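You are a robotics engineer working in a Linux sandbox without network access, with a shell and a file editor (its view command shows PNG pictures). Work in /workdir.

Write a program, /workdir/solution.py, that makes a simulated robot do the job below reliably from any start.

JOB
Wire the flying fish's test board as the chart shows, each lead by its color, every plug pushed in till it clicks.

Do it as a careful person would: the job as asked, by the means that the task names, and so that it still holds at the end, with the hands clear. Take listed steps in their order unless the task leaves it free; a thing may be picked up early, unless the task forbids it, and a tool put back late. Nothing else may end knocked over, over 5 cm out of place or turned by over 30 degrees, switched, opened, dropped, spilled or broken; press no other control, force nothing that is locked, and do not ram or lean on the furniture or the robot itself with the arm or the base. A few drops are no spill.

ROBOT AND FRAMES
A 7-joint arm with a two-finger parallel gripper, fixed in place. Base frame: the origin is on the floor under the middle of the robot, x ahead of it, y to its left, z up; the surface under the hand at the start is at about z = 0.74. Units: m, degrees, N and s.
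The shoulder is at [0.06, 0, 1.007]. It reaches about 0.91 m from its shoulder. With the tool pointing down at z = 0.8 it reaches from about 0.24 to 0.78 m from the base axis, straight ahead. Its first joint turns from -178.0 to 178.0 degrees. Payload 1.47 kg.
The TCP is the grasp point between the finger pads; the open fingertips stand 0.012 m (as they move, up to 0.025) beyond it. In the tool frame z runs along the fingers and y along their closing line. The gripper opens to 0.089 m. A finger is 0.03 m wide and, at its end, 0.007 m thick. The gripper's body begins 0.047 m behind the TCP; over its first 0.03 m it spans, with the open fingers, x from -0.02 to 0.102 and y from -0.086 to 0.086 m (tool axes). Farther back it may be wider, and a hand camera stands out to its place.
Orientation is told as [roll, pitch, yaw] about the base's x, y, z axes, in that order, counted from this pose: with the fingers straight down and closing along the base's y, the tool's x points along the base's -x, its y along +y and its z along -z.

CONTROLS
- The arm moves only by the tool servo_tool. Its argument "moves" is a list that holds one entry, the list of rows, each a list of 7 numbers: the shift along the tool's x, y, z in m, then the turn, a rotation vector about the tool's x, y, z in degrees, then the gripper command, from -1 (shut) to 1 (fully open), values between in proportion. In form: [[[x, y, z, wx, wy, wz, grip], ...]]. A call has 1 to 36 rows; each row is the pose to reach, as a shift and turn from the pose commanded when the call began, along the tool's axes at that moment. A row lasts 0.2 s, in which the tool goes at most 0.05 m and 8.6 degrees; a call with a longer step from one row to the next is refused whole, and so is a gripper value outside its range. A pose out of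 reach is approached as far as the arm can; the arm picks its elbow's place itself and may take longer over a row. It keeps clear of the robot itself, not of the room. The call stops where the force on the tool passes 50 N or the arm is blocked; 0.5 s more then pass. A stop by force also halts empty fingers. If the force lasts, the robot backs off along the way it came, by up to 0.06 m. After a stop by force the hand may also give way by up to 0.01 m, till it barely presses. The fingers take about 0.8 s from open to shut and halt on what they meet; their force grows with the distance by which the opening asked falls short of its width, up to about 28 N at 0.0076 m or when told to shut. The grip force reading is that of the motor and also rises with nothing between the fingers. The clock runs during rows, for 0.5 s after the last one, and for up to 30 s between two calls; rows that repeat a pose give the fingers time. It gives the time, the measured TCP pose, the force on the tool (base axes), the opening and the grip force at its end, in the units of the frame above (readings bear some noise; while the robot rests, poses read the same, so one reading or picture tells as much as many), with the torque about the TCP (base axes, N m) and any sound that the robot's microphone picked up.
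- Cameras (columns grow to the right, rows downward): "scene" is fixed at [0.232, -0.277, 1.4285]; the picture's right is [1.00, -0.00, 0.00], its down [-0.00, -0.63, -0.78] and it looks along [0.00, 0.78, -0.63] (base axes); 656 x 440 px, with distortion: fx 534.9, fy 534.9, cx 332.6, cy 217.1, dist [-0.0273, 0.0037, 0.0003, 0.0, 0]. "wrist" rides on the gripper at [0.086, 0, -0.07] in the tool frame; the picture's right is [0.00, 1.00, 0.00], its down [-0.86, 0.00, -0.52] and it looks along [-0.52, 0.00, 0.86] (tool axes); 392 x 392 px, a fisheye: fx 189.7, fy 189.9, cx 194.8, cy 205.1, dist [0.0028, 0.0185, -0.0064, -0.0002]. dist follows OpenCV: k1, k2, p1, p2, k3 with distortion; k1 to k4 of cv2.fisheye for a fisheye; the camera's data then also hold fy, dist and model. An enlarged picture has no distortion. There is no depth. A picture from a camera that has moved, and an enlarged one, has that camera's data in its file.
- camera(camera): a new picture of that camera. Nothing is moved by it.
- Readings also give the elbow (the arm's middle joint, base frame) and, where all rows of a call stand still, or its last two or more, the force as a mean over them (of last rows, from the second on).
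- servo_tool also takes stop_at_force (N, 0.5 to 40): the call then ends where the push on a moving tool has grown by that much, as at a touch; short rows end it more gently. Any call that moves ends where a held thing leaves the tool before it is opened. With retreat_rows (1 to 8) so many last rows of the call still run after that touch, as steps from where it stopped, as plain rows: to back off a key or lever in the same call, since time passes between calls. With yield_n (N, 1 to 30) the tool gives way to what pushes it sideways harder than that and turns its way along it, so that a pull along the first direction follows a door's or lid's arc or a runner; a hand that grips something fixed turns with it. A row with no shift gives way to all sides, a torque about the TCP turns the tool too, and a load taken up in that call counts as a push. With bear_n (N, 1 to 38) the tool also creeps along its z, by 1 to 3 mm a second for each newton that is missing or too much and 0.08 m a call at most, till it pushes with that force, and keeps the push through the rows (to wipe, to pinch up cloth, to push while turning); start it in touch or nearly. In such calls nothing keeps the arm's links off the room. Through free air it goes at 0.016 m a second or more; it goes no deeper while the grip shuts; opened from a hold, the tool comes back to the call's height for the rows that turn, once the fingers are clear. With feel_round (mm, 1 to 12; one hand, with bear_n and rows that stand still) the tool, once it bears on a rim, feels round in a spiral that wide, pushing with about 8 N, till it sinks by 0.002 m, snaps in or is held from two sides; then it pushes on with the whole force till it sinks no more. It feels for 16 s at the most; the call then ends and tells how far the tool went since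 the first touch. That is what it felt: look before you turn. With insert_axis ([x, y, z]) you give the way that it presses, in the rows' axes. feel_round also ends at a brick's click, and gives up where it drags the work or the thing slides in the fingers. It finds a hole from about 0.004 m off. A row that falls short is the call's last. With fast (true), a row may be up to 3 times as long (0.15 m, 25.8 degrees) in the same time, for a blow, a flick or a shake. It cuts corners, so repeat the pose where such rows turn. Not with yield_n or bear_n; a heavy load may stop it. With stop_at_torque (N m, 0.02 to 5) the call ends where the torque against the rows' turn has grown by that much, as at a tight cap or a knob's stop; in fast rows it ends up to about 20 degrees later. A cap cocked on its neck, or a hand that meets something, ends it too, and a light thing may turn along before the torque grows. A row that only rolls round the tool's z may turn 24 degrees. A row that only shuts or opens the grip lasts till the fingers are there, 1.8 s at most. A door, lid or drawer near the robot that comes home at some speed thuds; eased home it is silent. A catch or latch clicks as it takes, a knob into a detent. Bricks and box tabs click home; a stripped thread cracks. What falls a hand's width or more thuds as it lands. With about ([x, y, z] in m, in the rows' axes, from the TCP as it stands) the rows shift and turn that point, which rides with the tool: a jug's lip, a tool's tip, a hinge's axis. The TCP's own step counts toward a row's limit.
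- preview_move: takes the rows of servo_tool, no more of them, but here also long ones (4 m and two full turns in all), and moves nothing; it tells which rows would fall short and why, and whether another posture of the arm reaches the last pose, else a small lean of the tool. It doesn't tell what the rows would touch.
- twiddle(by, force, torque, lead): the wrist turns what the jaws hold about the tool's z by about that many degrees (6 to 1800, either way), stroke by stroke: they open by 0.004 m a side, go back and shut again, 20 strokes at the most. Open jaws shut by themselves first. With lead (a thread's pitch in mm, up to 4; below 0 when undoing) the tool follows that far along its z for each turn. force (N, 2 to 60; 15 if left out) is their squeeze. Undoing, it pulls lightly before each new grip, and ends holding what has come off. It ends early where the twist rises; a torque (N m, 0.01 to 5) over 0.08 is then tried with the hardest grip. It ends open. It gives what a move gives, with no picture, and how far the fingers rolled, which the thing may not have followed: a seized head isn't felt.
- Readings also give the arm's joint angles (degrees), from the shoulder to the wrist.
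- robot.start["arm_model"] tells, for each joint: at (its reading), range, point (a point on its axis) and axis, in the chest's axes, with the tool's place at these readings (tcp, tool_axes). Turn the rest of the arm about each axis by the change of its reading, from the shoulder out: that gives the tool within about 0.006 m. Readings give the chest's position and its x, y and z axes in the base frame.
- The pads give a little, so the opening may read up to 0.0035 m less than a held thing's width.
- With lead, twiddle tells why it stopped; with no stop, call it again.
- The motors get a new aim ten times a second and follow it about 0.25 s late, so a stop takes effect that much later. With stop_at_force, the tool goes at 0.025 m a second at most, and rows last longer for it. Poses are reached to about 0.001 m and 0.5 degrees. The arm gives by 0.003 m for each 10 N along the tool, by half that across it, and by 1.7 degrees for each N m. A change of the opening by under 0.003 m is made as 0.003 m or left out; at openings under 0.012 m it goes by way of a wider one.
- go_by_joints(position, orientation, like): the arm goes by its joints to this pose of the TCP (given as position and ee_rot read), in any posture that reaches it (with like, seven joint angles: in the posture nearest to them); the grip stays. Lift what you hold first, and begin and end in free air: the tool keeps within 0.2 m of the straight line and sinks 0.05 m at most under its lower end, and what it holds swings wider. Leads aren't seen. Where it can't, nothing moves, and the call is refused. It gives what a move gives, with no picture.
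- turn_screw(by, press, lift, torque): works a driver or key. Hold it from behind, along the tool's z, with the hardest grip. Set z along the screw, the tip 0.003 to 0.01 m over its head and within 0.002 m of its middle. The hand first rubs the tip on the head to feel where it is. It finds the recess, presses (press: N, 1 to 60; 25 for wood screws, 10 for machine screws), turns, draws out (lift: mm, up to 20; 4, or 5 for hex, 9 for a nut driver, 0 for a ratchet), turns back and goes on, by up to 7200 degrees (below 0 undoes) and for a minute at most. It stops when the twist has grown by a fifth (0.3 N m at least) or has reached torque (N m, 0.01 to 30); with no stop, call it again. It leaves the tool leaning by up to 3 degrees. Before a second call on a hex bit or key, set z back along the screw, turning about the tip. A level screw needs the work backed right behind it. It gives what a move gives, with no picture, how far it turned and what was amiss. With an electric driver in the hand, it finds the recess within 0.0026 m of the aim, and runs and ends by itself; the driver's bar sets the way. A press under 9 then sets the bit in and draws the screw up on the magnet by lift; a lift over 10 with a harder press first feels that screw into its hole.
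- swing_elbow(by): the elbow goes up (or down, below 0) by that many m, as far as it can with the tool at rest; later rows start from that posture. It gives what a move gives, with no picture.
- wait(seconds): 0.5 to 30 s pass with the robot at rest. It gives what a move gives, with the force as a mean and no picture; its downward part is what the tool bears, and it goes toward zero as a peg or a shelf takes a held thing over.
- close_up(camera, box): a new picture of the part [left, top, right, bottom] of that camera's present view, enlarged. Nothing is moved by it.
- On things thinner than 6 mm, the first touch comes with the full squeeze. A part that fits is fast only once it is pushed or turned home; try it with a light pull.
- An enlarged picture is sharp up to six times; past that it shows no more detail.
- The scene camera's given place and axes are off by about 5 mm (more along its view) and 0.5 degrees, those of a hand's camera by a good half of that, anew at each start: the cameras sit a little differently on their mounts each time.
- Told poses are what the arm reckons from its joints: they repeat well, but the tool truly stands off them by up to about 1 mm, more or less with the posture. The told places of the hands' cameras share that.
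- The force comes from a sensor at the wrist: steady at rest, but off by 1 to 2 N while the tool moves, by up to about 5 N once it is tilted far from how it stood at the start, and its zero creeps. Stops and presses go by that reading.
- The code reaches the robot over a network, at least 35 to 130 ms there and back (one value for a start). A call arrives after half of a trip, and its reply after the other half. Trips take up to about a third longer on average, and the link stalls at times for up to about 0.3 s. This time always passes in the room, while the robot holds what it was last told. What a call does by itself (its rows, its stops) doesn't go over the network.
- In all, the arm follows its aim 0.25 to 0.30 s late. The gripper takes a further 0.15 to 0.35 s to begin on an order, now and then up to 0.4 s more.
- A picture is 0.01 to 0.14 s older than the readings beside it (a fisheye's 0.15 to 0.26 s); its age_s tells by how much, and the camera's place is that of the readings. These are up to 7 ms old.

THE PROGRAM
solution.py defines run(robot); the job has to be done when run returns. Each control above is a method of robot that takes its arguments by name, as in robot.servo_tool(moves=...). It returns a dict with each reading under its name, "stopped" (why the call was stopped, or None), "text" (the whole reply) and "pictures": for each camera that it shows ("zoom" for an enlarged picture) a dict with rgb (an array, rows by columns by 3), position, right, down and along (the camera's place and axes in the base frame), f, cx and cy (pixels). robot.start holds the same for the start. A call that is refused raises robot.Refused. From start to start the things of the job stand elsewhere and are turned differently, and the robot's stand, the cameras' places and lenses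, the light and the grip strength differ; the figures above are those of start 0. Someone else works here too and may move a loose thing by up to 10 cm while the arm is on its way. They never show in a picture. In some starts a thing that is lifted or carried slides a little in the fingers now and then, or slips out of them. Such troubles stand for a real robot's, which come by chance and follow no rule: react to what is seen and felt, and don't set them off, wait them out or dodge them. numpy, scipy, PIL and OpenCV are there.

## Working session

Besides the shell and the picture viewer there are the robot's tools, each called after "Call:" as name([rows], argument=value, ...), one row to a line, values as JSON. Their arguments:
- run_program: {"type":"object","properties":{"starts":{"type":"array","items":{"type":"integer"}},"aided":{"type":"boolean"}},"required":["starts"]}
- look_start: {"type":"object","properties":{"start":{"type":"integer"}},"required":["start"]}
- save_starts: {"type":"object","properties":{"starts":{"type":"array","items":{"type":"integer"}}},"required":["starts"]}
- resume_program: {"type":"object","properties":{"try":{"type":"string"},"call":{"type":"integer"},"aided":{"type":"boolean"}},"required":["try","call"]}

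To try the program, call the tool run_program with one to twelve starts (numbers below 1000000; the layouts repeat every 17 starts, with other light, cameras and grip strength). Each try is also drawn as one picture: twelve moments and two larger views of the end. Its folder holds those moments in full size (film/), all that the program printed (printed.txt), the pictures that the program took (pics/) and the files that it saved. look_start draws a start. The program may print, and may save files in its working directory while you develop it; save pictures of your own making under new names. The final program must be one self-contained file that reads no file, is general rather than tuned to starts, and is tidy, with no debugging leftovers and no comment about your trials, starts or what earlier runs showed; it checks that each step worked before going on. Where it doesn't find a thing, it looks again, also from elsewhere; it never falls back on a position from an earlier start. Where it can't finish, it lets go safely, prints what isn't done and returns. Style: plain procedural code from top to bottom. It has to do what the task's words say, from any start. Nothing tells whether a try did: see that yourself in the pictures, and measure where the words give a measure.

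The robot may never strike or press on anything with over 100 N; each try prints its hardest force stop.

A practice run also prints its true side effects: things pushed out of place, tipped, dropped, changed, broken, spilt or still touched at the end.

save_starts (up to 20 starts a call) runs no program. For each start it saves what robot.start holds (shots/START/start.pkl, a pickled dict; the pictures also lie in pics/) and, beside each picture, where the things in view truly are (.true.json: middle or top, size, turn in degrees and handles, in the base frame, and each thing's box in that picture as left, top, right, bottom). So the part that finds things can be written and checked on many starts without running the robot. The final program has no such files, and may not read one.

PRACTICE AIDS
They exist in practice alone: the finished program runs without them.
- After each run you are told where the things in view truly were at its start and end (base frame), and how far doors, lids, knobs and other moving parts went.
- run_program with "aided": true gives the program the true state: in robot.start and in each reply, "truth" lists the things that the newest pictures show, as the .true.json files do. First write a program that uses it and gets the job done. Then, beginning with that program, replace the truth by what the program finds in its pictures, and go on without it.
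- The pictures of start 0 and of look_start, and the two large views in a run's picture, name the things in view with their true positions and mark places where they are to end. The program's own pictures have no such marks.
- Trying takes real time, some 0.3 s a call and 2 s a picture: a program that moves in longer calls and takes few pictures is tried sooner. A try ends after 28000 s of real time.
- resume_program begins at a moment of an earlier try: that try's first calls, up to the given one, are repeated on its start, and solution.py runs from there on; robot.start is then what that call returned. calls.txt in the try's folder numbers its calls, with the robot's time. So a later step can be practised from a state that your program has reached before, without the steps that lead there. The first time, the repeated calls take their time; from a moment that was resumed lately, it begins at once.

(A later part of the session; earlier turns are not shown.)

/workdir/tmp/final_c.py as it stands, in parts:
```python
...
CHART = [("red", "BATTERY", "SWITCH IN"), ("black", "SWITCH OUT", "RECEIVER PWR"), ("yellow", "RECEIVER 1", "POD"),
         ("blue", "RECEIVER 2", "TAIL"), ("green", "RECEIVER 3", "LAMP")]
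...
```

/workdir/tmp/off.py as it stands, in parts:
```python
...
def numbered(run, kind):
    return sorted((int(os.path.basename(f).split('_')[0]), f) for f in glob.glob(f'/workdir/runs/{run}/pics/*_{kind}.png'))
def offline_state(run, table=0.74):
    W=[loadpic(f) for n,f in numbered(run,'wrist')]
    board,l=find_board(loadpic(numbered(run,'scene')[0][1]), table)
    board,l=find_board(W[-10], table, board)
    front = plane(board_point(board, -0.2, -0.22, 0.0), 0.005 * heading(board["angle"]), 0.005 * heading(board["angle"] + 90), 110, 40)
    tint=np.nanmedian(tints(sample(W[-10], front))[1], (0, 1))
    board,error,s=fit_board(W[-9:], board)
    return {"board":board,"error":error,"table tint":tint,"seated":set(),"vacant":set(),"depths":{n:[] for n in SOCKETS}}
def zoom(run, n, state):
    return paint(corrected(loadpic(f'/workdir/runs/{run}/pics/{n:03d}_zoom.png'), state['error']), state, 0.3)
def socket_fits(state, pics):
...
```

Call:
run_program(starts=[230,231,232,233,234,235,236,237,242])

```text
start 230: the program ran to its end; ended at 1012 s after 593 calls; force stops 0; side effects: none; picture: runs/041_start230/film.png
truly, at the start (base frame, m): red lead middle [0.045, 0.584, 0.743]; red plug middle [0.08, 0.483, 0.746], turned -146.0 degrees; red plug middle [0.125, 0.513, 0.746], turned -146.0 degrees; black lead middle [0.344, 0.427, 0.743]; black plug middle [0.248, 0.472, 0.746], turned 51.0 degrees; black plug middle [0.283, 0.513, 0.746], turned 51.0 degrees; yellow lead middle [0.448, 0.242, 0.743]; yellow plug middle [0.37, 0.306, 0.746], turned 45.0 degrees; yellow plug middle [0.408, 0.345, 0.746], turned 45.0 degrees; blue lead middle [0.294, 0.486, 0.743]; blue plug middle [0.31, 0.381, 0.746], turned -157.0 degrees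; blue plug middle [0.359, 0.402, 0.746], turned -157.0 degrees; green lead middle [0.415, 0.28, 0.747]; green plug middle [0.506, 0.225, 0.746], turned -105.0 degrees; green plug middle [0.519, 0.277, 0.746], turned -105.0 degrees
truly, at the end (base frame, m): red lead middle [0.145, 0.549, 0.757]; red plug middle [0.244, 0.592, 0.774], turned -45.0 degrees; red plug middle [0.192, 0.645, 0.774], turned -45.0 degrees; black lead middle [0.219, 0.49, 0.757]; black plug middle [0.274, 0.563, 0.774], turned -45.0 degrees; black plug middle [0.33, 0.507, 0.774], turned -45.0 degrees; yellow lead middle [0.38, 0.346, 0.758]; yellow plug middle [0.358, 0.478, 0.774], turned -45.0 degrees; yellow plug middle [0.524, 0.313, 0.774], turned -45.0 degrees; blue lead middle [0.358, 0.342, 0.753]; blue plug middle [0.471, 0.365, 0.774], turned -45.0 degrees; blue plug middle [0.387, 0.45, 0.774], turned -45.0 degrees; green lead middle [0.451, 0.273, 0.758]; green plug middle [0.577, 0.259, 0.774], turned -46.0 degrees; green plug middle [0.415, 0.421, 0.774], turned -43.0 degrees
All ten plugs are in.

start 231: the program ran to its end; ended at 851 s after 514 calls; force stops 0; side effects: none; picture: runs/041_start231/film.png
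truly, at the start (base frame, m): red lead middle [0.167, 0.55, 0.743]; red plug middle [0.212, 0.454, 0.746], turned -140.0 degrees; red plug middle [0.253, 0.488, 0.746], turned -140.0 degrees; black lead middle [0.406, 0.535, 0.743]; black plug middle [0.306, 0.561, 0.746], turned 65.0 degrees; black plug middle [0.329, 0.61, 0.746], turned 66.0 degrees; yellow lead middle [0.557, 0.173, 0.743]; yellow plug middle [0.458, 0.212, 0.746], turned 54.0 degrees; yellow plug middle [0.49, 0.256, 0.746], turned 54.0 degrees; blue lead middle [0.25, 0.442, 0.743]; blue plug middle [0.323, 0.365, 0.746], turned -122.0 degrees; blue plug middle [0.351, 0.41, 0.746], turned -122.0 degrees; green lead middle [0.536, 0.391, 0.743]; green plug middle [0.543, 0.286, 0.746], turned -164.0 degrees; green plug middle [0.595, 0.301, 0.746], turned -164.0 degrees
truly, at the end (base frame, m): red lead middle [0.249, 0.588, 0.756]; red plug middle [0.35, 0.628, 0.774], turned -45.0 degrees; red plug middle [0.298, 0.68, 0.774], turned -45.0 degrees; black lead middle [0.345, 0.494, 0.755]; black plug middle [0.38, 0.598, 0.774], turned -45.0 degrees; black plug middle [0.436, 0.542, 0.774], turned -45.0 degrees; yellow lead middle [0.49, 0.377, 0.758]; yellow plug middle [0.464, 0.514, 0.774], turned -45.0 degrees; yellow plug middle [0.63, 0.348, 0.774], turned -45.0 degrees; blue lead middle [0.463, 0.375, 0.757]; blue plug middle [0.577, 0.401, 0.774], turned -45.0 degrees; blue plug middle [0.493, 0.486, 0.774], turned -45.0 degrees; green lead middle [0.544, 0.317, 0.757]; green plug middle [0.683, 0.295, 0.774], turned -46.0 degrees; green plug middle [0.521, 0.457, 0.774], turned -44.0 degrees
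All ten plugs are in.

start 232: the program ran to its end; ended at 1111 s after 671 calls; force stops 0; side effects: none; picture: runs/041_start232/film.png
truly, at the start (base frame, m): red lead middle [0.099, 0.571, 0.743]; red plug middle [0.155, 0.481, 0.746], turned -134.0 degrees; red plug middle [0.192, 0.52, 0.746], turned -134.0 degrees; black lead middle [0.274, 0.59, 0.743]; black plug middle [0.173, 0.598, 0.746], turned 78.0 degrees; black plug middle [0.184, 0.651, 0.746], turned 78.0 degrees; yellow lead middle [0.505, 0.291, 0.743]; yellow plug middle [0.404, 0.323, 0.746], turned 58.0 degrees; yellow plug middle [0.433, 0.369, 0.746], turned 58.0 degrees; blue lead middle [0.22, 0.456, 0.743]; blue plug middle [0.262, 0.363, 0.746], turned -118.0 degrees; blue plug middle [0.286, 0.41, 0.746], turned -118.0 degrees; green lead middle [0.486, 0.371, 0.743]; green plug middle [0.531, 0.274, 0.746], turned -141.0 degrees; green plug middle [0.573, 0.309, 0.746], turned -141.0 degrees
truly, at the end (base frame, m): red lead middle [0.138, 0.684, 0.757]; red plug middle [0.244, 0.663, 0.774], turned -46.0 degrees; red plug middle [0.192, 0.715, 0.774], turned -45.0 degrees; black lead middle [0.209, 0.592, 0.763]; black plug middle [0.273, 0.633, 0.774], turned -48.0 degrees; black plug middle [0.329, 0.578, 0.774], turned -48.0 degrees; yellow lead middle [0.39, 0.409, 0.758]; yellow plug middle [0.358, 0.549, 0.774], turned -44.0 degrees; yellow plug middle [0.524, 0.383, 0.774], turned -45.0 degrees; blue lead middle [0.352, 0.442, 0.757]; blue plug middle [0.471, 0.436, 0.774], turned -45.0 degrees; blue plug middle [0.386, 0.521, 0.774], turned -45.0 degrees; green lead middle [0.435, 0.355, 0.757]; green plug middle [0.577, 0.33, 0.774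], turned -47.0 degrees; green plug middle [0.415, 0.493, 0.774], turned -45.0 degrees
All ten plugs are in.

start 233: the program ran to its end; ended at 785 s after 493 calls; force stops 0; side effects: none; picture: runs/041_start233/film.png
truly, at the start (base frame, m): red lead middle [0.231, 0.524, 0.743]; red plug middle [0.298, 0.442, 0.746], turned -127.0 degrees; red plug middle [0.33, 0.485, 0.746], turned -127.0 degrees; black lead middle [0.296, 0.304, 0.743]; black plug middle [0.216, 0.384, 0.746], turned 31.0 degrees; black plug middle [0.276, 0.401, 0.746], turned 34.0 degrees; yellow lead middle [0.522, 0.058, 0.743]; yellow plug middle [0.43, 0.111, 0.746], turned 45.0 degrees; yellow plug middle [0.468, 0.149, 0.746], turned 45.0 degrees; blue lead middle [0.321, 0.264, 0.744]; blue plug middle [0.388, 0.181, 0.746], turned -126.0 degrees; blue plug middle [0.42, 0.226, 0.746], turned -129.0 degrees; green lead middle [0.531, 0.262, 0.743]; green plug middle [0.551, 0.158, 0.746], turned -157.0 degrees; green plug middle [0.6, 0.18, 0.746], turned -157.0 degrees; wiring chart middle [0.614, 0.54, 0.873], turned -46.0 degrees
truly, at the end (base frame, m): red lead middle [0.217, 0.478, 0.757]; red plug middle [0.315, 0.522, 0.774], turned -45.0 degrees; red plug middle [0.263, 0.574, 0.774], turned -45.0 degrees; black lead middle [0.344, 0.376, 0.759]; black plug middle [0.345, 0.492, 0.774], turned -45.0 degrees; black plug middle [0.401, 0.436, 0.774], turned -45.0 degrees; yellow lead middle [0.454, 0.267, 0.761]; yellow plug middle [0.429, 0.408, 0.774], turned -45.0 degrees; yellow plug middle [0.595, 0.242, 0.774], turned -45.0 degrees; blue lead middle [0.419, 0.284, 0.756]; blue plug middle [0.542, 0.295, 0.774], turned -46.0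 degrees; blue plug middle [0.457, 0.38, 0.774], turned -45.0 degrees; green lead middle [0.506, 0.216, 0.755]; green plug middle [0.648, 0.189, 0.774], turned -45.0 degrees; green plug middle [0.486, 0.351, 0.774], turned -45.0 degrees; wiring chart middle [0.614, 0.54, 0.873], turned -46.0 degrees
All ten plugs are in.

start 234: the program ran to its end; ended at 734 s after 447 calls; force stops 0; side effects: none; picture: runs/041_start234/film.png
truly, at the start (base frame, m): red lead middle [0.049, 0.583, 0.743]; red plug middle [0.125, 0.508, 0.746], turned -120.0 degrees; red plug middle [0.152, 0.555, 0.746], turned -120.0 degrees; black lead middle [0.221, 0.553, 0.743]; black plug middle [0.147, 0.628, 0.746], turned 31.0 degrees; black plug middle [0.193, 0.656, 0.746], turned 30.0 degrees; yellow lead middle [0.455, 0.173, 0.743]; yellow plug middle [0.372, 0.239, 0.746], turned 37.0 degrees; yellow plug middle [0.415, 0.272, 0.746], turned 37.0 degrees; blue lead middle [0.221, 0.525, 0.743]; blue plug middle [0.245, 0.421, 0.746], turned -152.0 degrees; blue plug middle [0.293, 0.446, 0.746], turned -153.0 degrees; green lead middle [0.335, 0.431, 0.743]; green plug middle [0.387, 0.333, 0.746], turned -118.0 degrees; green plug middle [0.413, 0.381, 0.746], turned -118.0 degrees
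truly, at the end (base frame, m): red lead middle [0.146, 0.619, 0.757]; red plug middle [0.244, 0.663, 0.774], turned -45.0 degrees; red plug middle [0.192, 0.715, 0.774], turned -45.0 degrees; black lead middle [0.258, 0.52, 0.757]; black plug middle [0.274, 0.633, 0.774], turned -44.0 degrees; black plug middle [0.33, 0.578, 0.774], turned -45.0 degrees; yellow lead middle [0.384, 0.408, 0.76]; yellow plug middle [0.358, 0.549, 0.774], turned -45.0 degrees; yellow plug middle [0.524, 0.383, 0.774], turned -45.0 degrees; blue lead middle [0.345, 0.438, 0.756]; blue plug middle [0.471, 0.436, 0.774], turned -45.0 degrees; blue plug middle [0.386, 0.521, 0.774], turned -45.0 degrees; green lead middle [0.435, 0.358, 0.758]; green plug middle [0.577, 0.33, 0.774], turned -45.0 degrees; green plug middle [0.415, 0.493, 0.774], turned -45.0 degrees
All ten plugs are in.

start 235: the program ran to its end; ended at 1146 s after 664 calls; force stops 0; side effects: none; picture: runs/041_start235/film.png
truly, at the start (base frame, m): red lead middle [0.123, 0.611, 0.743]; red plug middle [0.144, 0.52, 0.746], turned -171.0 degrees; red plug middle [0.197, 0.528, 0.746], turned -171.0 degrees; black lead middle [0.236, 0.613, 0.743]; black plug middle [0.135, 0.644, 0.746], turned 58.0 degrees; black plug middle [0.163, 0.69, 0.746], turned 58.0 degrees; yellow lead middle [0.493, 0.26, 0.743]; yellow plug middle [0.391, 0.267, 0.746], turned 78.0 degrees; yellow plug middle [0.402, 0.319, 0.746], turned 78.0 degrees; blue lead middle [0.235, 0.522, 0.743]; blue plug middle [0.328, 0.471, 0.746], turned -104.0 degrees; blue plug middle [0.341, 0.524, 0.746], turned -104.0 degrees; green lead middle [0.397, 0.379, 0.743]; green plug middle [0.471, 0.302, 0.746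], turned -122.0 degrees; green plug middle [0.499, 0.348, 0.746], turned -122.0 degrees; wiring chart middle [0.6, 0.639, 0.873], turned -37.0 degrees
truly, at the end (base frame, m): red lead middle [0.185, 0.623, 0.761]; red plug middle [0.244, 0.663, 0.774], turned -46.0 degrees; red plug middle [0.192, 0.715, 0.774], turned -45.0 degrees; black lead middle [0.22, 0.569, 0.756]; black plug middle [0.273, 0.634, 0.774], turned -48.0 degrees; black plug middle [0.33, 0.578, 0.774], turned -46.0 degrees; yellow lead middle [0.386, 0.417, 0.76]; yellow plug middle [0.358, 0.549, 0.774], turned -45.0 degrees; yellow plug middle [0.524, 0.383, 0.774], turned -45.0 degrees; blue lead middle [0.346, 0.433, 0.755]; blue plug middle [0.471, 0.436, 0.774], turned -46.0 degrees; blue plug middle [0.386, 0.521, 0.774], turned -45.0 degrees; green lead middle [0.437, 0.353, 0.758]; green plug middle [0.577, 0.33, 0.774], turned -45.0 degrees; green plug middle [0.415, 0.493, 0.774], turned -44.0 degrees
All ten plugs are in.

start 236: the program ran to its end; ended at 726 s after 446 calls; force stops 0; side effects: none; picture: runs/041_start236/film.png
truly, at the start (base frame, m): red lead middle [0.037, 0.475, 0.742]; red plug middle [0.129, 0.422, 0.746], turned -106.0 degrees; red plug middle [0.143, 0.474, 0.746], turned -106.0 degrees; black lead middle [0.31, 0.402, 0.743]; black plug middle [0.213, 0.446, 0.746], turned 51.0 degrees; black plug middle [0.247, 0.488, 0.746], turned 51.0 degrees; yellow lead middle [0.493, 0.141, 0.743]; yellow plug middle [0.391, 0.167, 0.746], turned 61.0 degrees; yellow plug middle [0.417, 0.214, 0.746], turned 61.0 degrees; blue lead middle [0.246, 0.29, 0.743]; blue plug middle [0.343, 0.247, 0.746], turned -100.0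 degrees; blue plug middle [0.352, 0.3, 0.746], turned -100.0 degrees; green lead middle [0.43, 0.275, 0.743]; green plug middle [0.513, 0.212, 0.746], turned -112.0 degrees; green plug middle [0.534, 0.262, 0.746], turned -112.0 degrees; wiring chart middle [0.614, 0.545, 0.873], turned -50.0 degrees
truly, at the end (base frame, m): red lead middle [0.146, 0.548, 0.758]; red plug middle [0.244, 0.592, 0.774], turned -45.0 degrees; red plug middle [0.192, 0.645, 0.774], turned -45.0 degrees; black lead middle [0.233, 0.462, 0.757]; black plug middle [0.274, 0.563, 0.774], turned -45.0 degrees; black plug middle [0.33, 0.507, 0.774], turned -45.0 degrees; yellow lead middle [0.384, 0.337, 0.761]; yellow plug middle [0.358, 0.479, 0.774], turned -45.0 degrees; yellow plug middle [0.524, 0.312, 0.774], turned -45.0 degrees; blue lead middle [0.359, 0.339, 0.756]; blue plug middle [0.471, 0.365, 0.774], turned -45.0 degrees; blue plug middle [0.386, 0.45, 0.774], turned -45.0 degrees; green lead middle [0.434, 0.29, 0.754]; green plug middle [0.577, 0.259, 0.774], turned -45.0 degrees; green plug middle [0.415, 0.422, 0.774], turned -44.0 degrees
All ten plugs are in.

start 237: the program ran to its end; ended at 834 s after 494 calls; force stops 0; side effects: none; picture: runs/041_start237/film.png
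truly, at the start (base frame, m): red lead middle [0.107, 0.435, 0.743]; red plug middle [0.176, 0.354, 0.746], turned -125.0 degrees; red plug middle [0.207, 0.398, 0.746], turned -125.0 degrees; black lead middle [0.334, 0.457, 0.743]; black plug middle [0.23, 0.479, 0.746], turned 63.0 degrees; black plug middle [0.255, 0.528, 0.746], turned 63.0 degrees; yellow lead middle [0.516, 0.046, 0.743]; yellow plug middle [0.437, 0.117, 0.746], turned 34.0 degrees; yellow plug middle [0.482, 0.147, 0.746], turned 34.0 degrees; blue lead middle [0.259, 0.359, 0.743]; blue plug middle [0.353, 0.321, 0.746], turned -98.0 degrees; blue plug middle [0.36, 0.375, 0.746], turned -98.0 degrees; green lead middle [0.29, 0.262, 0.743]; green plug middle [0.36, 0.182, 0.746], turned -124.0 degrees; green plug middle [0.39, 0.226, 0.746], turned -124.0 degrees
truly, at the end (base frame, m): red lead middle [0.2, 0.593, 0.754]; red plug middle [0.28, 0.557, 0.774], turned -45.0 degrees; red plug middle [0.227, 0.609, 0.774], turned -45.0 degrees; black lead middle [0.31, 0.414, 0.755]; black plug middle [0.309, 0.527, 0.774], turned -45.0 degrees; black plug middle [0.365, 0.472, 0.774], turned -45.0 degrees; yellow lead middle [0.42, 0.302, 0.758]; yellow plug middle [0.394, 0.443, 0.774], turned -45.0 degrees; yellow plug middle [0.56, 0.277, 0.774], turned -45.0 degrees; blue lead middle [0.404, 0.301, 0.754]; blue plug middle [0.507, 0.33, 0.774], turned -45.0 degrees; blue plug middle [0.422, 0.415, 0.774], turned -45.0 degrees; green lead middle [0.479, 0.247, 0.761]; green plug middle [0.613, 0.224, 0.774], turned -45.0 degrees; green plug middle [0.45, 0.387, 0.774], turned -45.0 degrees
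All ten plugs are in.

start 242: the program ran to its end; ended at 1702 s after 898 calls; force stops 0; side effects: none; picture: runs/041_start242/film.png
truly, at the start (base frame, m): red lead middle [0.221, 0.491, 0.743]; red plug middle [0.306, 0.422, 0.746], turned -103.0 degrees; red plug middle [0.318, 0.474, 0.746], turned -103.0 degrees; black lead middle [0.341, 0.445, 0.743]; black plug middle [0.25, 0.503, 0.746], turned 39.0 degrees; black plug middle [0.292, 0.537, 0.746], turned 39.0 degrees; yellow lead middle [0.643, 0.238, 0.743]; yellow plug middle [0.543, 0.274, 0.746], turned 55.0 degrees; yellow plug middle [0.574, 0.319, 0.746], turned 55.0 degrees; blue lead middle [0.366, 0.379, 0.753]; blue plug middle [0.348, 0.351, 0.746], turned -167.0 degrees; blue plug middle [0.4, 0.364, 0.746], turned -167.0 degrees; green lead middle [0.612, 0.312, 0.743]; green plug middle [0.657, 0.221, 0.746], turned -147.0 degrees; green plug middle [0.703, 0.25, 0.746], turned -147.0 degrees
truly, at the end (base frame, m): red lead middle [0.277, 0.564, 0.757]; red plug middle [0.386, 0.592, 0.774], turned -45.0 degrees; red plug middle [0.334, 0.645, 0.774], turned -45.0 degrees; black lead middle [0.386, 0.455, 0.756]; black plug middle [0.416, 0.563, 0.774], turned -45.0 degrees; black plug middle [0.472, 0.506, 0.774], turned -42.0 degrees; yellow lead middle [0.526, 0.341, 0.752]; yellow plug middle [0.5, 0.478, 0.774], turned -44.0 degrees; yellow plug middle [0.665, 0.312, 0.774], turned -47.0 degrees; blue lead middle [0.51, 0.389, 0.766]; blue plug middle [0.612, 0.365, 0.774], turned -46.0 degrees; blue plug middle [0.528, 0.45, 0.774], turned -46.0 degrees; green lead middle [0.577, 0.324, 0.763]; green plug middle [0.718, 0.259, 0.774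], turned 67.0 degrees; green plug middle [0.556, 0.421, 0.774], turned -45.0 degrees
All ten plugs are in.
```

```bash
cd /workdir && cmp solution.py tmp/final_c.py && echo same; ls runs/041_start242 runs/041_start242/film; ls runs/041_start242/pics | tail -12; cat tmp/off.py; cat tmp/t1.py; cat tmp/sheet.py
```

```text
same
runs/041_start242:
calls.txt
film
film.png
pics
printed.txt
solution.py

runs/041_start242/film:
00_0s.png
01_47s.png
02_86s.png
03_156s.png
04_260s.png
05_406s.png
06_567s.png
07_789s.png
08_980s.png
09_1218s.png
10_1422s.png
11_1702s.png
921_zoom.json
921_zoom.png
923_zoom.json
923_zoom.png
932_zoom.json
932_zoom.png
956_zoom.json
956_zoom.png
958_zoom.json
958_zoom.png
960_zoom.json
960_zoom.png
# offline state from the pictures of a final-build try
import json, glob, re, sys, os
exec(open('/workdir/solution.py').read().split("import pickle, os")[0]) if False else None
exec(''.join(l for f in sorted(glob.glob('/workdir/src/[a-y]_*.py')) for l in open(f) if not l.rstrip().endswith('#D')))
def loadpic(fn):
    j=json.load(open(fn[:-4]+'.json')); p={k:(np.array(v) if isinstance(v,list) else v) for k,v in j.items()}
    p['rgb']=cv2.imread(fn)[...,::-1].copy(); return p
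def numbered(run, kind):
    return sorted((int(os.path.basename(f).split('_')[0]), f) for f in glob.glob(f'/workdir/runs/{run}/pics/*_{kind}.png'))
def offline_state(run, table=0.74):
    W=[loadpic(f) for n,f in numbered(run,'wrist')]
    board,l=find_board(loadpic(numbered(run,'scene')[0][1]), table)
    board,l=find_board(W[-10], table, board)
    front = plane(board_point(board, -0.2, -0.22, 0.0), 0.005 * heading(board["angle"]), 0.005 * heading(board["angle"] + 90), 110, 40)
    tint=np.nanmedian(tints(sample(W[-10], front))[1], (0, 1))
    board,error,s=fit_board(W[-9:], board)
    return {"board":board,"error":error,"table tint":tint,"seated":set(),"vacant":set(),"depths":{n:[] for n in SOCKETS}}
def zoom(run, n, state):
    return paint(corrected(loadpic(f'/workdir/runs/{run}/pics/{n:03d}_zoom.png'), state['error']), state, 0.3)
def socket_fits(state, pics):
    inward=heading(state["board"]["angle"] + 90); out={}
    for colour,*sockets in CHART:
        for name in sockets:
            pic = min(pics, key=lambda pic: np.linalg.norm(pic["position"] - socket_point(state, name)))
            guess = {"colour": colour, "nose": socket_point(state, name, -0.003), "axis": inward, "socket": name}
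            plug = fit_plug([pic], guess, np.array([0.006, 0.006, 0.0, 3.0, 0.0]))
            out[name]=(board_coords(state["board"], plug["nose"])[1]*1000, plug["edges"] + 0.25 * plug["filled"])
    return out
exec(open('/workdir/tmp/off.py').read())
run='039_start225'; st=offline_state(run); print(st['board'], st['error'])
Z=[(n,loadpic(f)) for n,f in numbered(run,'zoom')]
Z=[n for n,p in Z if abs(p['position'][2]-1.04)<0.01]
print(' '*5,' '.join('%11s'%n[-10:] for c,*s in CHART for n in s))
for i in range(len(Z)-3*12,len(Z),3):
    f=socket_fits(st,[zoom(run,n,st) for n in Z[i:i+3]])
    print('%5d'%Z[i],' '.join('%6.1f/%4.2f'%v for v in f.values()))
import sys, cv2, numpy as np
run, out = sys.argv[1], sys.argv[2]
names = sys.argv[3:]
ims=[]
for n in names:
    im=cv2.imread(f"runs/{run}/pics/{n}_zoom.png")
    s=390/max(im.shape[:2]); im=cv2.resize(im,None,fx=s,fy=s,interpolation=cv2.INTER_AREA)
    c=np.zeros((390,390,3),np.uint8); c[:im.shape[0],:im.shape[1]]=im
    cv2.putText(c,n,(5,20),0,0.7,(0,255,255),2); ims.append(c)
while len(ims)%4: ims.append(np.zeros((390,390,3),np.uint8))
cv2.imwrite(out,np.vstack([np.hstack(ims[i:i+4]) for i in range(0,len(ims),4)]))
```

View /workdir/runs/041_start242/film.png

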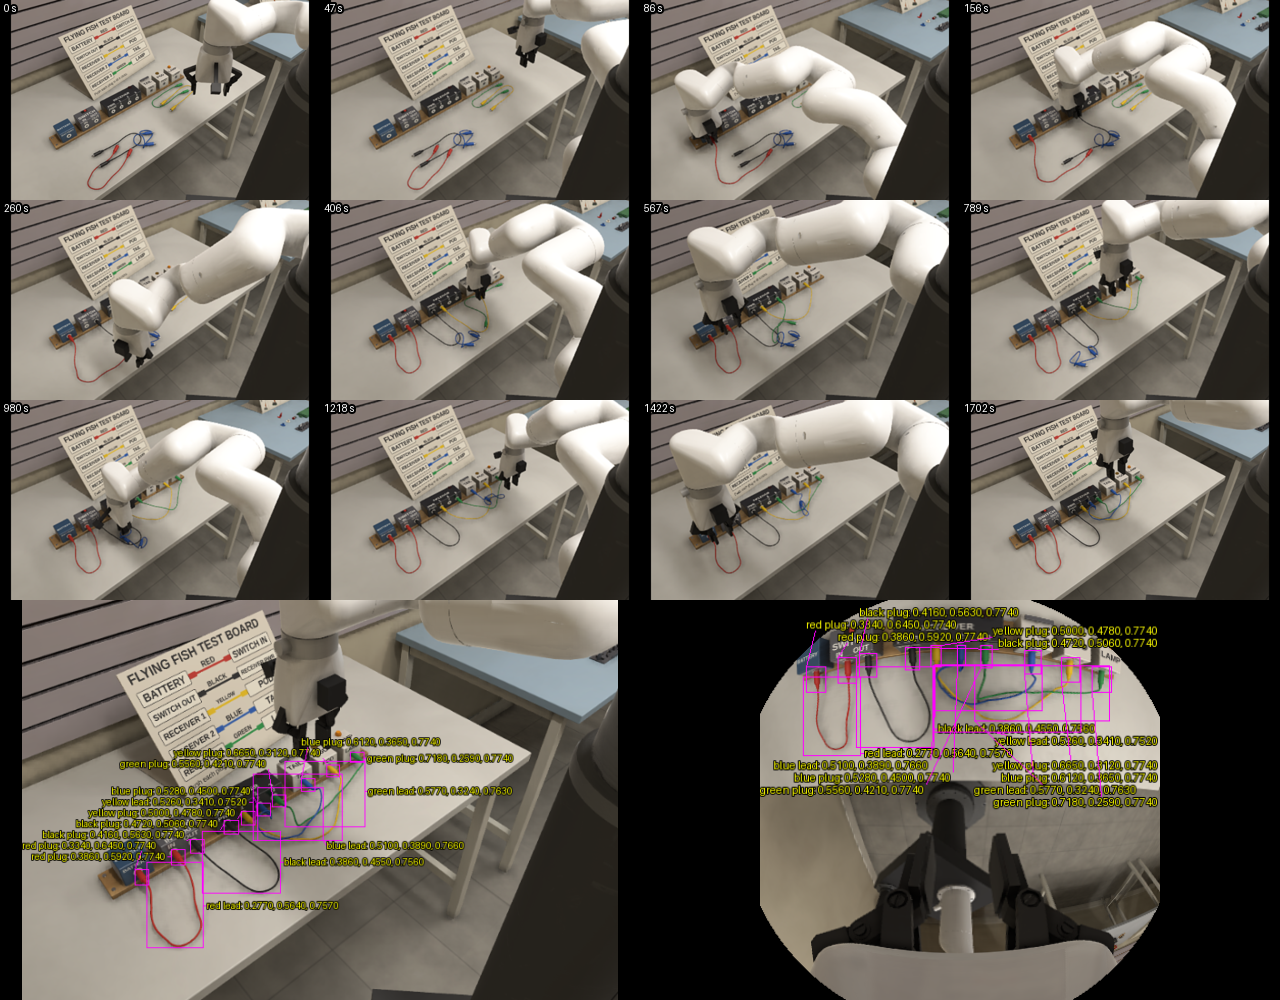

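```bash
cd /workdir && cat > tmp/t30.py <<'E'
exec(open('/workdir/tmp/off.py').read())
print(' '*14,' '.join('%11s'%n[-10:] for c,*s in CHART for n in s))
for run in sys.argv[1:]:
    st=offline_state(run)
    Z=[n for n,f in numbered(run,'zoom')][-3:]
    f=socket_fits(st,[zoom(run,n,st) for n in Z])
    print('%14s'%run,' '.join('%6.1f/%4.2f'%v for v in f.values()), flush=True)
E
python3 tmp/t30.py $(cd runs; ls -d 041_*); python3 - <<'E'
import cv2, numpy as np
ims=[cv2.imread(f'/workdir/runs/041_start242/pics/{n}_zoom.png') for n in (956,958,960)]
print([i.shape for i in ims])
h=520
cv2.imwrite('/workdir/tmp/o.png', np.hstack([cv2.resize(i,(int(i.shape[1]*h/i.shape[0]),h),interpolation=cv2.INTER_AREA) for i in ims]))
E
head -5 runs/041_start242/calls.txt; tail -5 runs/041_start242/calls.txt
```

```text
                   BATTERY   SWITCH IN  SWITCH OUT  CEIVER PWR  RECEIVER 1         POD  RECEIVER 2        TAIL  RECEIVER 3        LAMP
  041_start230   -0.4/0.63   -0.3/0.62   -0.4/0.70   -0.6/0.69   -0.6/0.55   -0.7/0.57   -0.5/0.62    0.6/0.67   -0.6/0.58    0.1/0.58
  041_start231   -0.4/0.64   -0.3/0.62   -0.1/0.72   -0.3/0.69   -0.5/0.53    0.1/0.56   -0.3/0.58   -0.0/0.68   -0.3/0.62    1.2/0.57
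  041_start232   -0.7/0.69   -0.6/0.65   -1.6/0.75   -1.0/0.70   -0.6/0.59   -0.3/0.60   -0.5/0.67    0.1/0.73   -0.4/0.68   -0.3/0.62
  041_start233   -0.4/0.59   -0.4/0.58   -0.3/0.65   -0.7/0.59   -0.5/0.51    0.5/0.53   -0.8/0.59    0.4/0.69   -0.8/0.59    1.0/0.56
  041_start234   -0.7/0.75   -0.6/0.72   -0.7/0.79   -0.5/0.80   -0.5/0.61   -1.0/0.65   -0.4/0.68    0.0/0.75   -0.4/0.70   -0.6/0.65
  041_start235   -0.7/0.63   -0.8/0.60   -1.1/0.62   -0.5/0.67   -0.3/0.55   -0.2/0.58   -0.5/0.64    0.4/0.67   -0.6/0.63    0.1/0.57
  041_start236   -0.2/0.58   -0.1/0.59    0.1/0.61   -0.1/0.64    0.0/0.52    0.1/0.54   -0.3/0.59    0.8/0.67    0.1/0.60    1.1/0.56
  041_start237   -0.5/0.56   -0.4/0.56   -0.4/0.54   -0.5/0.63   -0.5/0.51   -0.5/0.52   -0.7/0.54    0.4/0.66   -0.3/0.56    0.5/0.54
  041_start242   -0.2/0.51   -0.3/0.50   -0.2/0.50   -0.2/0.46   -0.2/0.44   -0.2/0.49    0.1/0.46    0.2/0.57   -0.2/0.50    1.0/0.47
[(392, 392, 3), (392, 392, 3), (392, 392, 3)]
1 1.0 s swing_elbow
2 1.1 s camera
3 5.6 s servo_tool
4 5.9 s camera
5 8.8 s servo_tool
894 1695.3 s servo_tool
895 1695.4 s close_up
896 1697.8 s servo_tool
897 1697.9 s close_up
898 1702.4 s servo_tool
```

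View /workdir/tmp/o.png

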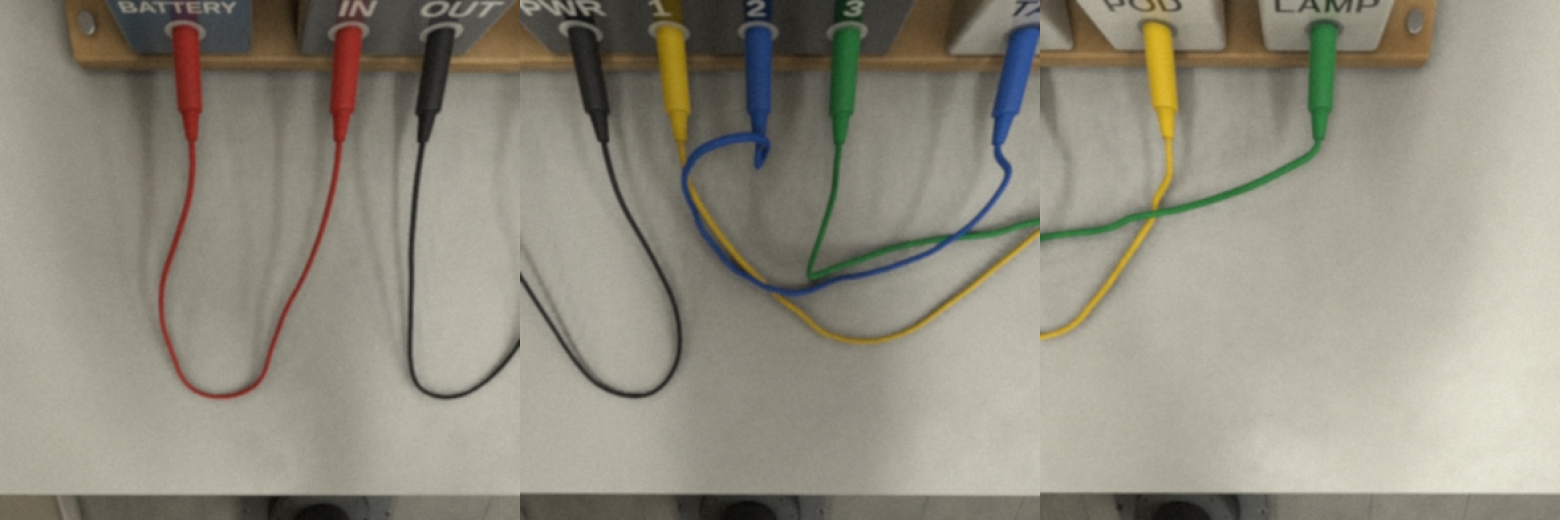

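Call:
run_program(starts=[238,239,240,241,243,244,245,246,259])

```text
start 238: the program ran to its end; ended at 766 s after 490 calls; force stops 0; side effects: none; picture: runs/042_start238/film.png
truly, at the start (base frame, m): red lead middle [0.0, 0.576, 0.743]; red plug middle [0.058, 0.487, 0.746], turned -132.0 degrees; red plug middle [0.094, 0.526, 0.746], turned -132.0 degrees; black lead middle [0.237, 0.484, 0.743]; black plug middle [0.158, 0.554, 0.746], turned 33.0 degrees; black plug middle [0.202, 0.584, 0.746], turned 31.0 degrees; yellow lead middle [0.404, 0.177, 0.743]; yellow plug middle [0.317, 0.238, 0.746], turned 41.0 degrees; yellow plug middle [0.358, 0.273, 0.746], turned 41.0 degrees; blue lead middle [0.184, 0.534, 0.743]; blue plug middle [0.265, 0.466, 0.746], turned -115.0 degrees; blue plug middle [0.288, 0.514, 0.746], turned -117.0 degrees; green lead middle [0.313, 0.444, 0.746]; green plug middle [0.308, 0.388, 0.746], turned -154.0 degrees; green plug middle [0.357, 0.412, 0.746], turned -154.0 degrees
truly, at the end (base frame, m): red lead middle [0.073, 0.622, 0.758]; red plug middle [0.173, 0.663, 0.774], turned -45.0 degrees; red plug middle [0.121, 0.715, 0.774], turned -45.0 degrees; black lead middle [0.171, 0.541, 0.76]; black plug middle [0.203, 0.633, 0.774], turned -47.0 degrees; black plug middle [0.259, 0.577, 0.774], turned -45.0 degrees; yellow lead middle [0.314, 0.409, 0.757]; yellow plug middle [0.287, 0.549, 0.774], turned -45.0 degrees; yellow plug middle [0.454, 0.383, 0.774], turned -45.0 degrees; blue lead middle [0.277, 0.455, 0.76]; blue plug middle [0.401, 0.436, 0.774], turned -45.0 degrees; blue plug middle [0.316, 0.521, 0.774], turned -46.0 degrees; green lead middle [0.398,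 0.381, 0.764]; green plug middle [0.507, 0.33, 0.774], turned -45.0 degrees; green plug middle [0.344, 0.492, 0.774], turned -44.0 degrees
All ten plugs are in.

start 239: the program ran to its end; ended at 732 s after 476 calls; force stops 0; side effects: none; picture: runs/042_start239/film.png
truly, at the start (base frame, m): red lead middle [0.176, 0.449, 0.743]; red plug middle [0.198, 0.345, 0.746], turned -153.0 degrees; red plug middle [0.246, 0.369, 0.746], turned -153.0 degrees; black lead middle [0.411, 0.366, 0.743]; black plug middle [0.316, 0.414, 0.746], turned 49.0 degrees; black plug middle [0.352, 0.455, 0.746], turned 49.0 degrees; yellow lead middle [0.538, 0.025, 0.743]; yellow plug middle [0.469, 0.105, 0.746], turned 26.0 degrees; yellow plug middle [0.517, 0.129, 0.746], turned 26.0 degrees; blue lead middle [0.323, 0.263, 0.743]; blue plug middle [0.399, 0.188, 0.746], turned -120.0 degrees; blue plug middle [0.426, 0.235, 0.746], turned -120.0 degrees; green lead middle [0.479, 0.275, 0.743]; green plug middle [0.522, 0.203, 0.746], turned -155.0 degrees; green plug middle [0.571, 0.226, 0.746], turned -155.0 degrees
truly, at the end (base frame, m): red lead middle [0.217, 0.478, 0.756]; red plug middle [0.315, 0.522, 0.774], turned -45.0 degrees; red plug middle [0.263, 0.574, 0.773], turned -45.0 degrees; black lead middle [0.302, 0.392, 0.757]; black plug middle [0.345, 0.492, 0.774], turned -45.0 degrees; black plug middle [0.401, 0.436, 0.774], turned -45.0 degrees; yellow lead middle [0.455, 0.267, 0.757]; yellow plug middle [0.429, 0.408, 0.774], turned -45.0 degrees; yellow plug middle [0.595, 0.242, 0.774], turned -45.0 degrees; blue lead middle [0.432, 0.27, 0.757]; blue plug middle [0.542, 0.295, 0.774], turned -45.0 degrees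; blue plug middle [0.457, 0.38, 0.774], turned -45.0 degrees; green lead middle [0.51, 0.216, 0.753]; green plug middle [0.648, 0.189, 0.774], turned -45.0 degrees; green plug middle [0.486, 0.351, 0.774], turned -45.0 degrees
All ten plugs are in.

start 240: the program ran to its end; ended at 1055 s after 606 calls; force stops 0; side effects: none; picture: runs/042_start240/film.png
truly, at the start (base frame, m): red lead middle [0.023, 0.574, 0.743]; red plug middle [0.102, 0.504, 0.746], turned -117.0 degrees; red plug middle [0.127, 0.552, 0.746], turned -117.0 degrees; black lead middle [0.262, 0.512, 0.744]; black plug middle [0.222, 0.558, 0.746], turned 20.0 degrees; black plug middle [0.273, 0.577, 0.746], turned 20.0 degrees; yellow lead middle [0.458, 0.237, 0.743]; yellow plug middle [0.378, 0.3, 0.746], turned 45.0 degrees; yellow plug middle [0.416, 0.339, 0.746], turned 45.0 degrees; blue lead middle [0.278, 0.476, 0.748]; blue plug middle [0.314, 0.489, 0.746], turned -130.0 degrees; blue plug middle [0.348, 0.53, 0.746], turned -129.0 degrees; green lead middle [0.397, 0.344, 0.743]; green plug middle [0.433, 0.241, 0.746], turned -141.0 degrees; green plug middle [0.474, 0.275, 0.746], turned -141.0 degrees
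truly, at the end (base frame, m): red lead middle [0.146, 0.619, 0.757]; red plug middle [0.244, 0.663, 0.774], turned -45.0 degrees; red plug middle [0.192, 0.715, 0.774], turned -45.0 degrees; black lead middle [0.26, 0.566, 0.768]; black plug middle [0.274, 0.633, 0.774], turned -46.0 degrees; black plug middle [0.33, 0.577, 0.774], turned -45.0 degrees; yellow lead middle [0.392, 0.409, 0.754]; yellow plug middle [0.358, 0.549, 0.774], turned -44.0 degrees; yellow plug middle [0.524, 0.383, 0.774], turned -45.0 degrees; blue lead middle [0.429, 0.397, 0.764]; blue plug middle [0.471, 0.435, 0.774], turned 137.0 degrees; blue plug middle [0.387, 0.521, 0.774], turned -45.0 degrees; green lead middle [0.469, 0.381, 0.768]; green plug middle [0.577, 0.33, 0.773], turned -44.0 degrees; green plug middle [0.415, 0.493, 0.774], turned -44.0 degrees
All ten plugs are in.

start 241: the program ran to its end; ended at 896 s after 529 calls; force stops 0; side effects: none; picture: runs/042_start241/film.png
truly, at the start (base frame, m): red lead middle [0.204, 0.5, 0.743]; red plug middle [0.233, 0.398, 0.746], turned -150.0 degrees; red plug middle [0.28, 0.425, 0.746], turned -150.0 degrees; black lead middle [0.382, 0.422, 0.743]; black plug middle [0.305, 0.495, 0.746], turned 34.0 degrees; black plug middle [0.351, 0.523, 0.746], turned 32.0 degrees; yellow lead middle [0.581, 0.136, 0.743]; yellow plug middle [0.479, 0.164, 0.746], turned 60.0 degrees; yellow plug middle [0.506, 0.211, 0.746], turned 60.0 degrees; blue lead middle [0.371, 0.362, 0.743]; blue plug middle [0.405, 0.261, 0.746], turned -147.0 degrees; blue plug middle [0.45, 0.292, 0.746], turned -148.0 degrees; green lead middle [0.581, 0.288, 0.743]; green plug middle [0.594, 0.189, 0.746],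 turned -168.0 degrees; green plug middle [0.647, 0.2, 0.746], turned -168.0 degrees
truly, at the end (base frame, m): red lead middle [0.252, 0.513, 0.757]; red plug middle [0.35, 0.557, 0.774], turned -45.0 degrees; red plug middle [0.298, 0.609, 0.774], turned -45.0 degrees; black lead middle [0.371, 0.413, 0.758]; black plug middle [0.38, 0.527, 0.774], turned -44.0 degrees; black plug middle [0.436, 0.471, 0.774], turned -45.0 degrees; yellow lead middle [0.488, 0.307, 0.76]; yellow plug middle [0.464, 0.443, 0.774], turned -45.0 degrees; yellow plug middle [0.63, 0.277, 0.774], turned -45.0 degrees; blue lead middle [0.452, 0.327, 0.756]; blue plug middle [0.577, 0.33, 0.774], turned -46.0 degrees; blue plug middle [0.492, 0.415, 0.774], turned -45.0 degrees; green lead middle [0.54, 0.255, 0.756]; green plug middle [0.683, 0.224, 0.774], turned -46.0 degrees; green plug middle [0.521, 0.387, 0.774], turned -44.0 degrees
All ten plugs are in.

start 243: the program ran to its end; ended at 826 s after 523 calls; force stops 0; side effects: none; picture: runs/042_start243/film.png
truly, at the start (base frame, m): red lead middle [0.08, 0.437, 0.743]; red plug middle [0.127, 0.335, 0.746], turned -147.0 degrees; red plug middle [0.156, 0.374, 0.746], turned -147.0 degrees; black lead middle [0.205, 0.462, 0.743]; black plug middle [0.107, 0.502, 0.746], turned 54.0 degrees; black plug middle [0.14, 0.545, 0.746], turned 53.0 degrees; yellow lead middle [0.389, 0.159, 0.743]; yellow plug middle [0.295, 0.207, 0.746], turned 48.0 degrees; yellow plug middle [0.331, 0.247, 0.746], turned 48.0 degrees; blue lead middle [0.179, 0.451, 0.743]; blue plug middle [0.267, 0.39, 0.746], turned -113.0 degrees; blue plug middle [0.285, 0.44, 0.746], turned -110.0 degrees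; green lead middle [0.38, 0.319, 0.743]; green plug middle [0.404, 0.215, 0.746], turned -153.0 degrees; green plug middle [0.452, 0.24, 0.746], turned -153.0 degrees
truly, at the end (base frame, m): red lead middle [0.091, 0.635, 0.755]; red plug middle [0.173, 0.593, 0.774], turned -46.0 degrees; red plug middle [0.121, 0.645, 0.774], turned -45.0 degrees; black lead middle [0.203, 0.45, 0.757]; black plug middle [0.203, 0.562, 0.774], turned -44.0 degrees; black plug middle [0.259, 0.507, 0.774], turned -46.0 degrees; yellow lead middle [0.312, 0.343, 0.761]; yellow plug middle [0.287, 0.478, 0.774], turned -45.0 degrees; yellow plug middle [0.454, 0.312, 0.774], turned -45.0 degrees; blue lead middle [0.278, 0.357, 0.754]; blue plug middle [0.4, 0.366, 0.774], turned -46.0 degrees; blue plug middle [0.316, 0.45, 0.774], turned -45.0 degrees; green lead middle [0.366, 0.282, 0.757]; green plug middle [0.507, 0.259, 0.774], turned -46.0 degrees; green plug middle [0.344, 0.422, 0.774], turned -44.0 degrees
All ten plugs are in.

start 244: the program ran to its end; ended at 911 s after 570 calls; force stops 0; side effects: none; picture: runs/042_start244/film.png
truly, at the start (base frame, m): red lead middle [-0.01, 0.6, 0.743]; red plug middle [0.061, 0.521, 0.746], turned -126.0 degrees; red plug middle [0.089, 0.564, 0.746], turned -124.0 degrees; black lead middle [0.229, 0.501, 0.743]; black plug middle [0.149, 0.57, 0.746], turned 35.0 degrees; black plug middle [0.193, 0.601, 0.746], turned 35.0 degrees; yellow lead middle [0.365, 0.226, 0.743]; yellow plug middle [0.269, 0.272, 0.746], turned 50.0 degrees; yellow plug middle [0.303, 0.313, 0.746], turned 50.0 degrees; blue lead middle [0.103, 0.492, 0.743]; blue plug middle [0.162, 0.403, 0.746],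 turned -132.0 degrees; blue plug middle [0.198, 0.443, 0.746], turned -132.0 degrees; green lead middle [0.353, 0.378, 0.743]; green plug middle [0.412, 0.29, 0.746], turned -132.0 degrees; green plug middle [0.448, 0.33, 0.746], turned -132.0 degrees
truly, at the end (base frame, m): red lead middle [0.076, 0.623, 0.755]; red plug middle [0.174, 0.663, 0.774], turned -45.0 degrees; red plug middle [0.121, 0.715, 0.774], turned -45.0 degrees; black lead middle [0.166, 0.53, 0.756]; black plug middle [0.203, 0.633, 0.773], turned -45.0 degrees; black plug middle [0.259, 0.577, 0.774], turned -45.0 degrees; yellow lead middle [0.314, 0.408, 0.757]; yellow plug middle [0.288, 0.549, 0.774], turned -45.0 degrees; yellow plug middle [0.454, 0.383, 0.774], turned -45.0 degrees; blue lead middle [0.291, 0.407, 0.756]; blue plug middle [0.401, 0.436, 0.774], turned -45.0 degrees; blue plug middle [0.316, 0.521, 0.774], turned -45.0 degrees; green lead middle [0.367, 0.353, 0.757]; green plug middle [0.507, 0.33, 0.774], turned -45.0 degrees; green plug middle [0.344, 0.492, 0.774], turned -44.0 degrees
All ten plugs are in.

start 245: the program ran to its end; ended at 914 s after 527 calls; force stops 0; side effects: none; picture: runs/042_start245/film.png
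truly, at the start (base frame, m): red lead middle [0.245, 0.451, 0.743]; red plug middle [0.294, 0.364, 0.746], turned -146.0 degrees; red plug middle [0.339, 0.395, 0.746], turned -146.0 degrees; black lead middle [0.354, 0.416, 0.745]; black plug middle [0.244, 0.424, 0.746], turned 50.0 degrees; black plug middle [0.279, 0.465, 0.746], turned 50.0 degrees; yellow lead middle [0.516, 0.139, 0.743]; yellow plug middle [0.425, 0.194, 0.746], turned 44.0 degrees; yellow plug middle [0.464, 0.231, 0.746], turned 44.0 degrees; blue lead middle [0.286, 0.352, 0.743]; blue plug middle [0.367, 0.284, 0.746], turned -116.0 degrees; blue plug middle [0.391, 0.332, 0.746], turned -116.0 degrees; green lead middle [0.475, 0.302, 0.743]; green plug middle [0.534, 0.214, 0.746], turned -132.0 degrees; green plug middle [0.57, 0.254, 0.746], turned -132.0 degrees
truly, at the end (base frame, m): red lead middle [0.276, 0.588, 0.751]; red plug middle [0.315, 0.592, 0.774], turned -45.0 degrees; red plug middle [0.263, 0.645, 0.774], turned -45.0 degrees; black lead middle [0.309, 0.474, 0.759]; black plug middle [0.345, 0.563, 0.774], turned -45.0 degrees; black plug middle [0.4, 0.507, 0.774], turned -46.0 degrees; yellow lead middle [0.455, 0.337, 0.761]; yellow plug middle [0.429, 0.479, 0.774], turned -45.0 degrees; yellow plug middle [0.595, 0.313, 0.774], turned -46.0 degrees; blue lead middle [0.427, 0.342, 0.755]; blue plug middle [0.542, 0.366, 0.774], turned -45.0 degrees; blue plug middle [0.457, 0.45, 0.774], turned -45.0 degrees; green lead middle [0.504, 0.292, 0.756]; green plug middle [0.648, 0.259, 0.774], turned -45.0 degrees; green plug middle [0.485, 0.422, 0.774], turned -45.0 degrees
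All ten plugs are in.

start 246: the program ran to its end; ended at 704 s after 447 calls; force stops 0; side effects: none; picture: runs/042_start246/film.png
truly, at the start (base frame, m): red lead middle [0.063, 0.471, 0.743]; red plug middle [0.147, 0.406, 0.746], turned -113.0 degrees; red plug middle [0.168, 0.455, 0.746], turned -113.0 degrees; black lead middle [0.261, 0.479, 0.743]; black plug middle [0.175, 0.54, 0.746], turned 40.0 degrees; black plug middle [0.216, 0.575, 0.746], turned 40.0 degrees; yellow lead middle [0.409, 0.123, 0.743]; yellow plug middle [0.336, 0.201, 0.746], turned 28.0 degrees; yellow plug middle [0.383, 0.226, 0.746], turned 29.0 degrees; blue lead middle [0.274, 0.404, 0.744]; blue plug middle [0.286, 0.299, 0.746], turned -159.0 degrees; blue plug middle [0.337, 0.318, 0.746], turned -160.0 degrees; green lead middle [0.36, 0.368, 0.743]; green plug middle [0.409, 0.27, 0.746], turned -128.0 degrees; green plug middle [0.443, 0.312, 0.746], turned -128.0 degrees
truly, at the end (base frame, m): red lead middle [0.146, 0.548, 0.757]; red plug middle [0.244, 0.592, 0.774], turned -45.0 degrees; red plug middle [0.192, 0.645, 0.774], turned -45.0 degrees; black lead middle [0.276, 0.459, 0.755]; black plug middle [0.274, 0.563, 0.774], turned -45.0 degrees; black plug middle [0.33, 0.507, 0.774], turned -45.0 degrees; yellow lead middle [0.384, 0.337, 0.762]; yellow plug middle [0.358, 0.478, 0.774], turned -45.0 degrees; yellow plug middle [0.524, 0.312, 0.774], turned -45.0 degrees; blue lead middle [0.358, 0.34, 0.756]; blue plug middle [0.471, 0.365, 0.774], turned -45.0 degrees; blue plug middle [0.387, 0.45, 0.774], turned -45.0 degrees; green lead middle [0.439, 0.287, 0.759]; green plug middle [0.577, 0.259, 0.774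], turned -45.0 degrees; green plug middle [0.415, 0.422, 0.774], turned -45.0 degrees
All ten plugs are in.

start 259: the program ran to its end; ended at 1398 s after 748 calls; force stops 0; side effects: none; picture: runs/042_start259/film.png
truly, at the start (base frame, m): red lead middle [0.221, 0.491, 0.743]; red plug middle [0.306, 0.422, 0.746], turned -103.0 degrees; red plug middle [0.318, 0.474, 0.746], turned -103.0 degrees; black lead middle [0.341, 0.445, 0.743]; black plug middle [0.25, 0.503, 0.746], turned 39.0 degrees; black plug middle [0.292, 0.537, 0.746], turned 39.0 degrees; yellow lead middle [0.643, 0.238, 0.743]; yellow plug middle [0.543, 0.274, 0.746], turned 55.0 degrees; yellow plug middle [0.574, 0.319, 0.746], turned 55.0 degrees; blue lead middle [0.366, 0.38, 0.753]; blue plug middle [0.348, 0.351, 0.746], turned -167.0 degrees; blue plug middle [0.4, 0.364, 0.746], turned -167.0 degrees; green lead middle [0.612, 0.312, 0.743]; green plug middle [0.657, 0.222, 0.746], turned -147.0 degrees; green plug middle [0.703, 0.251, 0.746], turned -147.0 degrees
truly, at the end (base frame, m): red lead middle [0.277, 0.564, 0.757]; red plug middle [0.386, 0.592, 0.774], turned -45.0 degrees; red plug middle [0.333, 0.645, 0.774], turned -45.0 degrees; black lead middle [0.395, 0.449, 0.757]; black plug middle [0.416, 0.562, 0.774], turned -44.0 degrees; black plug middle [0.472, 0.506, 0.774], turned -42.0 degrees; yellow lead middle [0.517, 0.355, 0.762]; yellow plug middle [0.499, 0.478, 0.774], turned -45.0 degrees; yellow plug middle [0.666, 0.313, 0.774], turned -45.0 degrees; blue lead middle [0.52, 0.396, 0.799]; blue plug middle [0.612, 0.365, 0.774], turned -47.0 degrees; blue plug middle [0.528, 0.45, 0.774], turned -72.0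 degrees; green lead middle [0.58, 0.281, 0.756]; green plug middle [0.719, 0.26, 0.774], turned -46.0 degrees; green plug middle [0.556, 0.422, 0.774], turned -44.0 degrees
All ten plugs are in.
```

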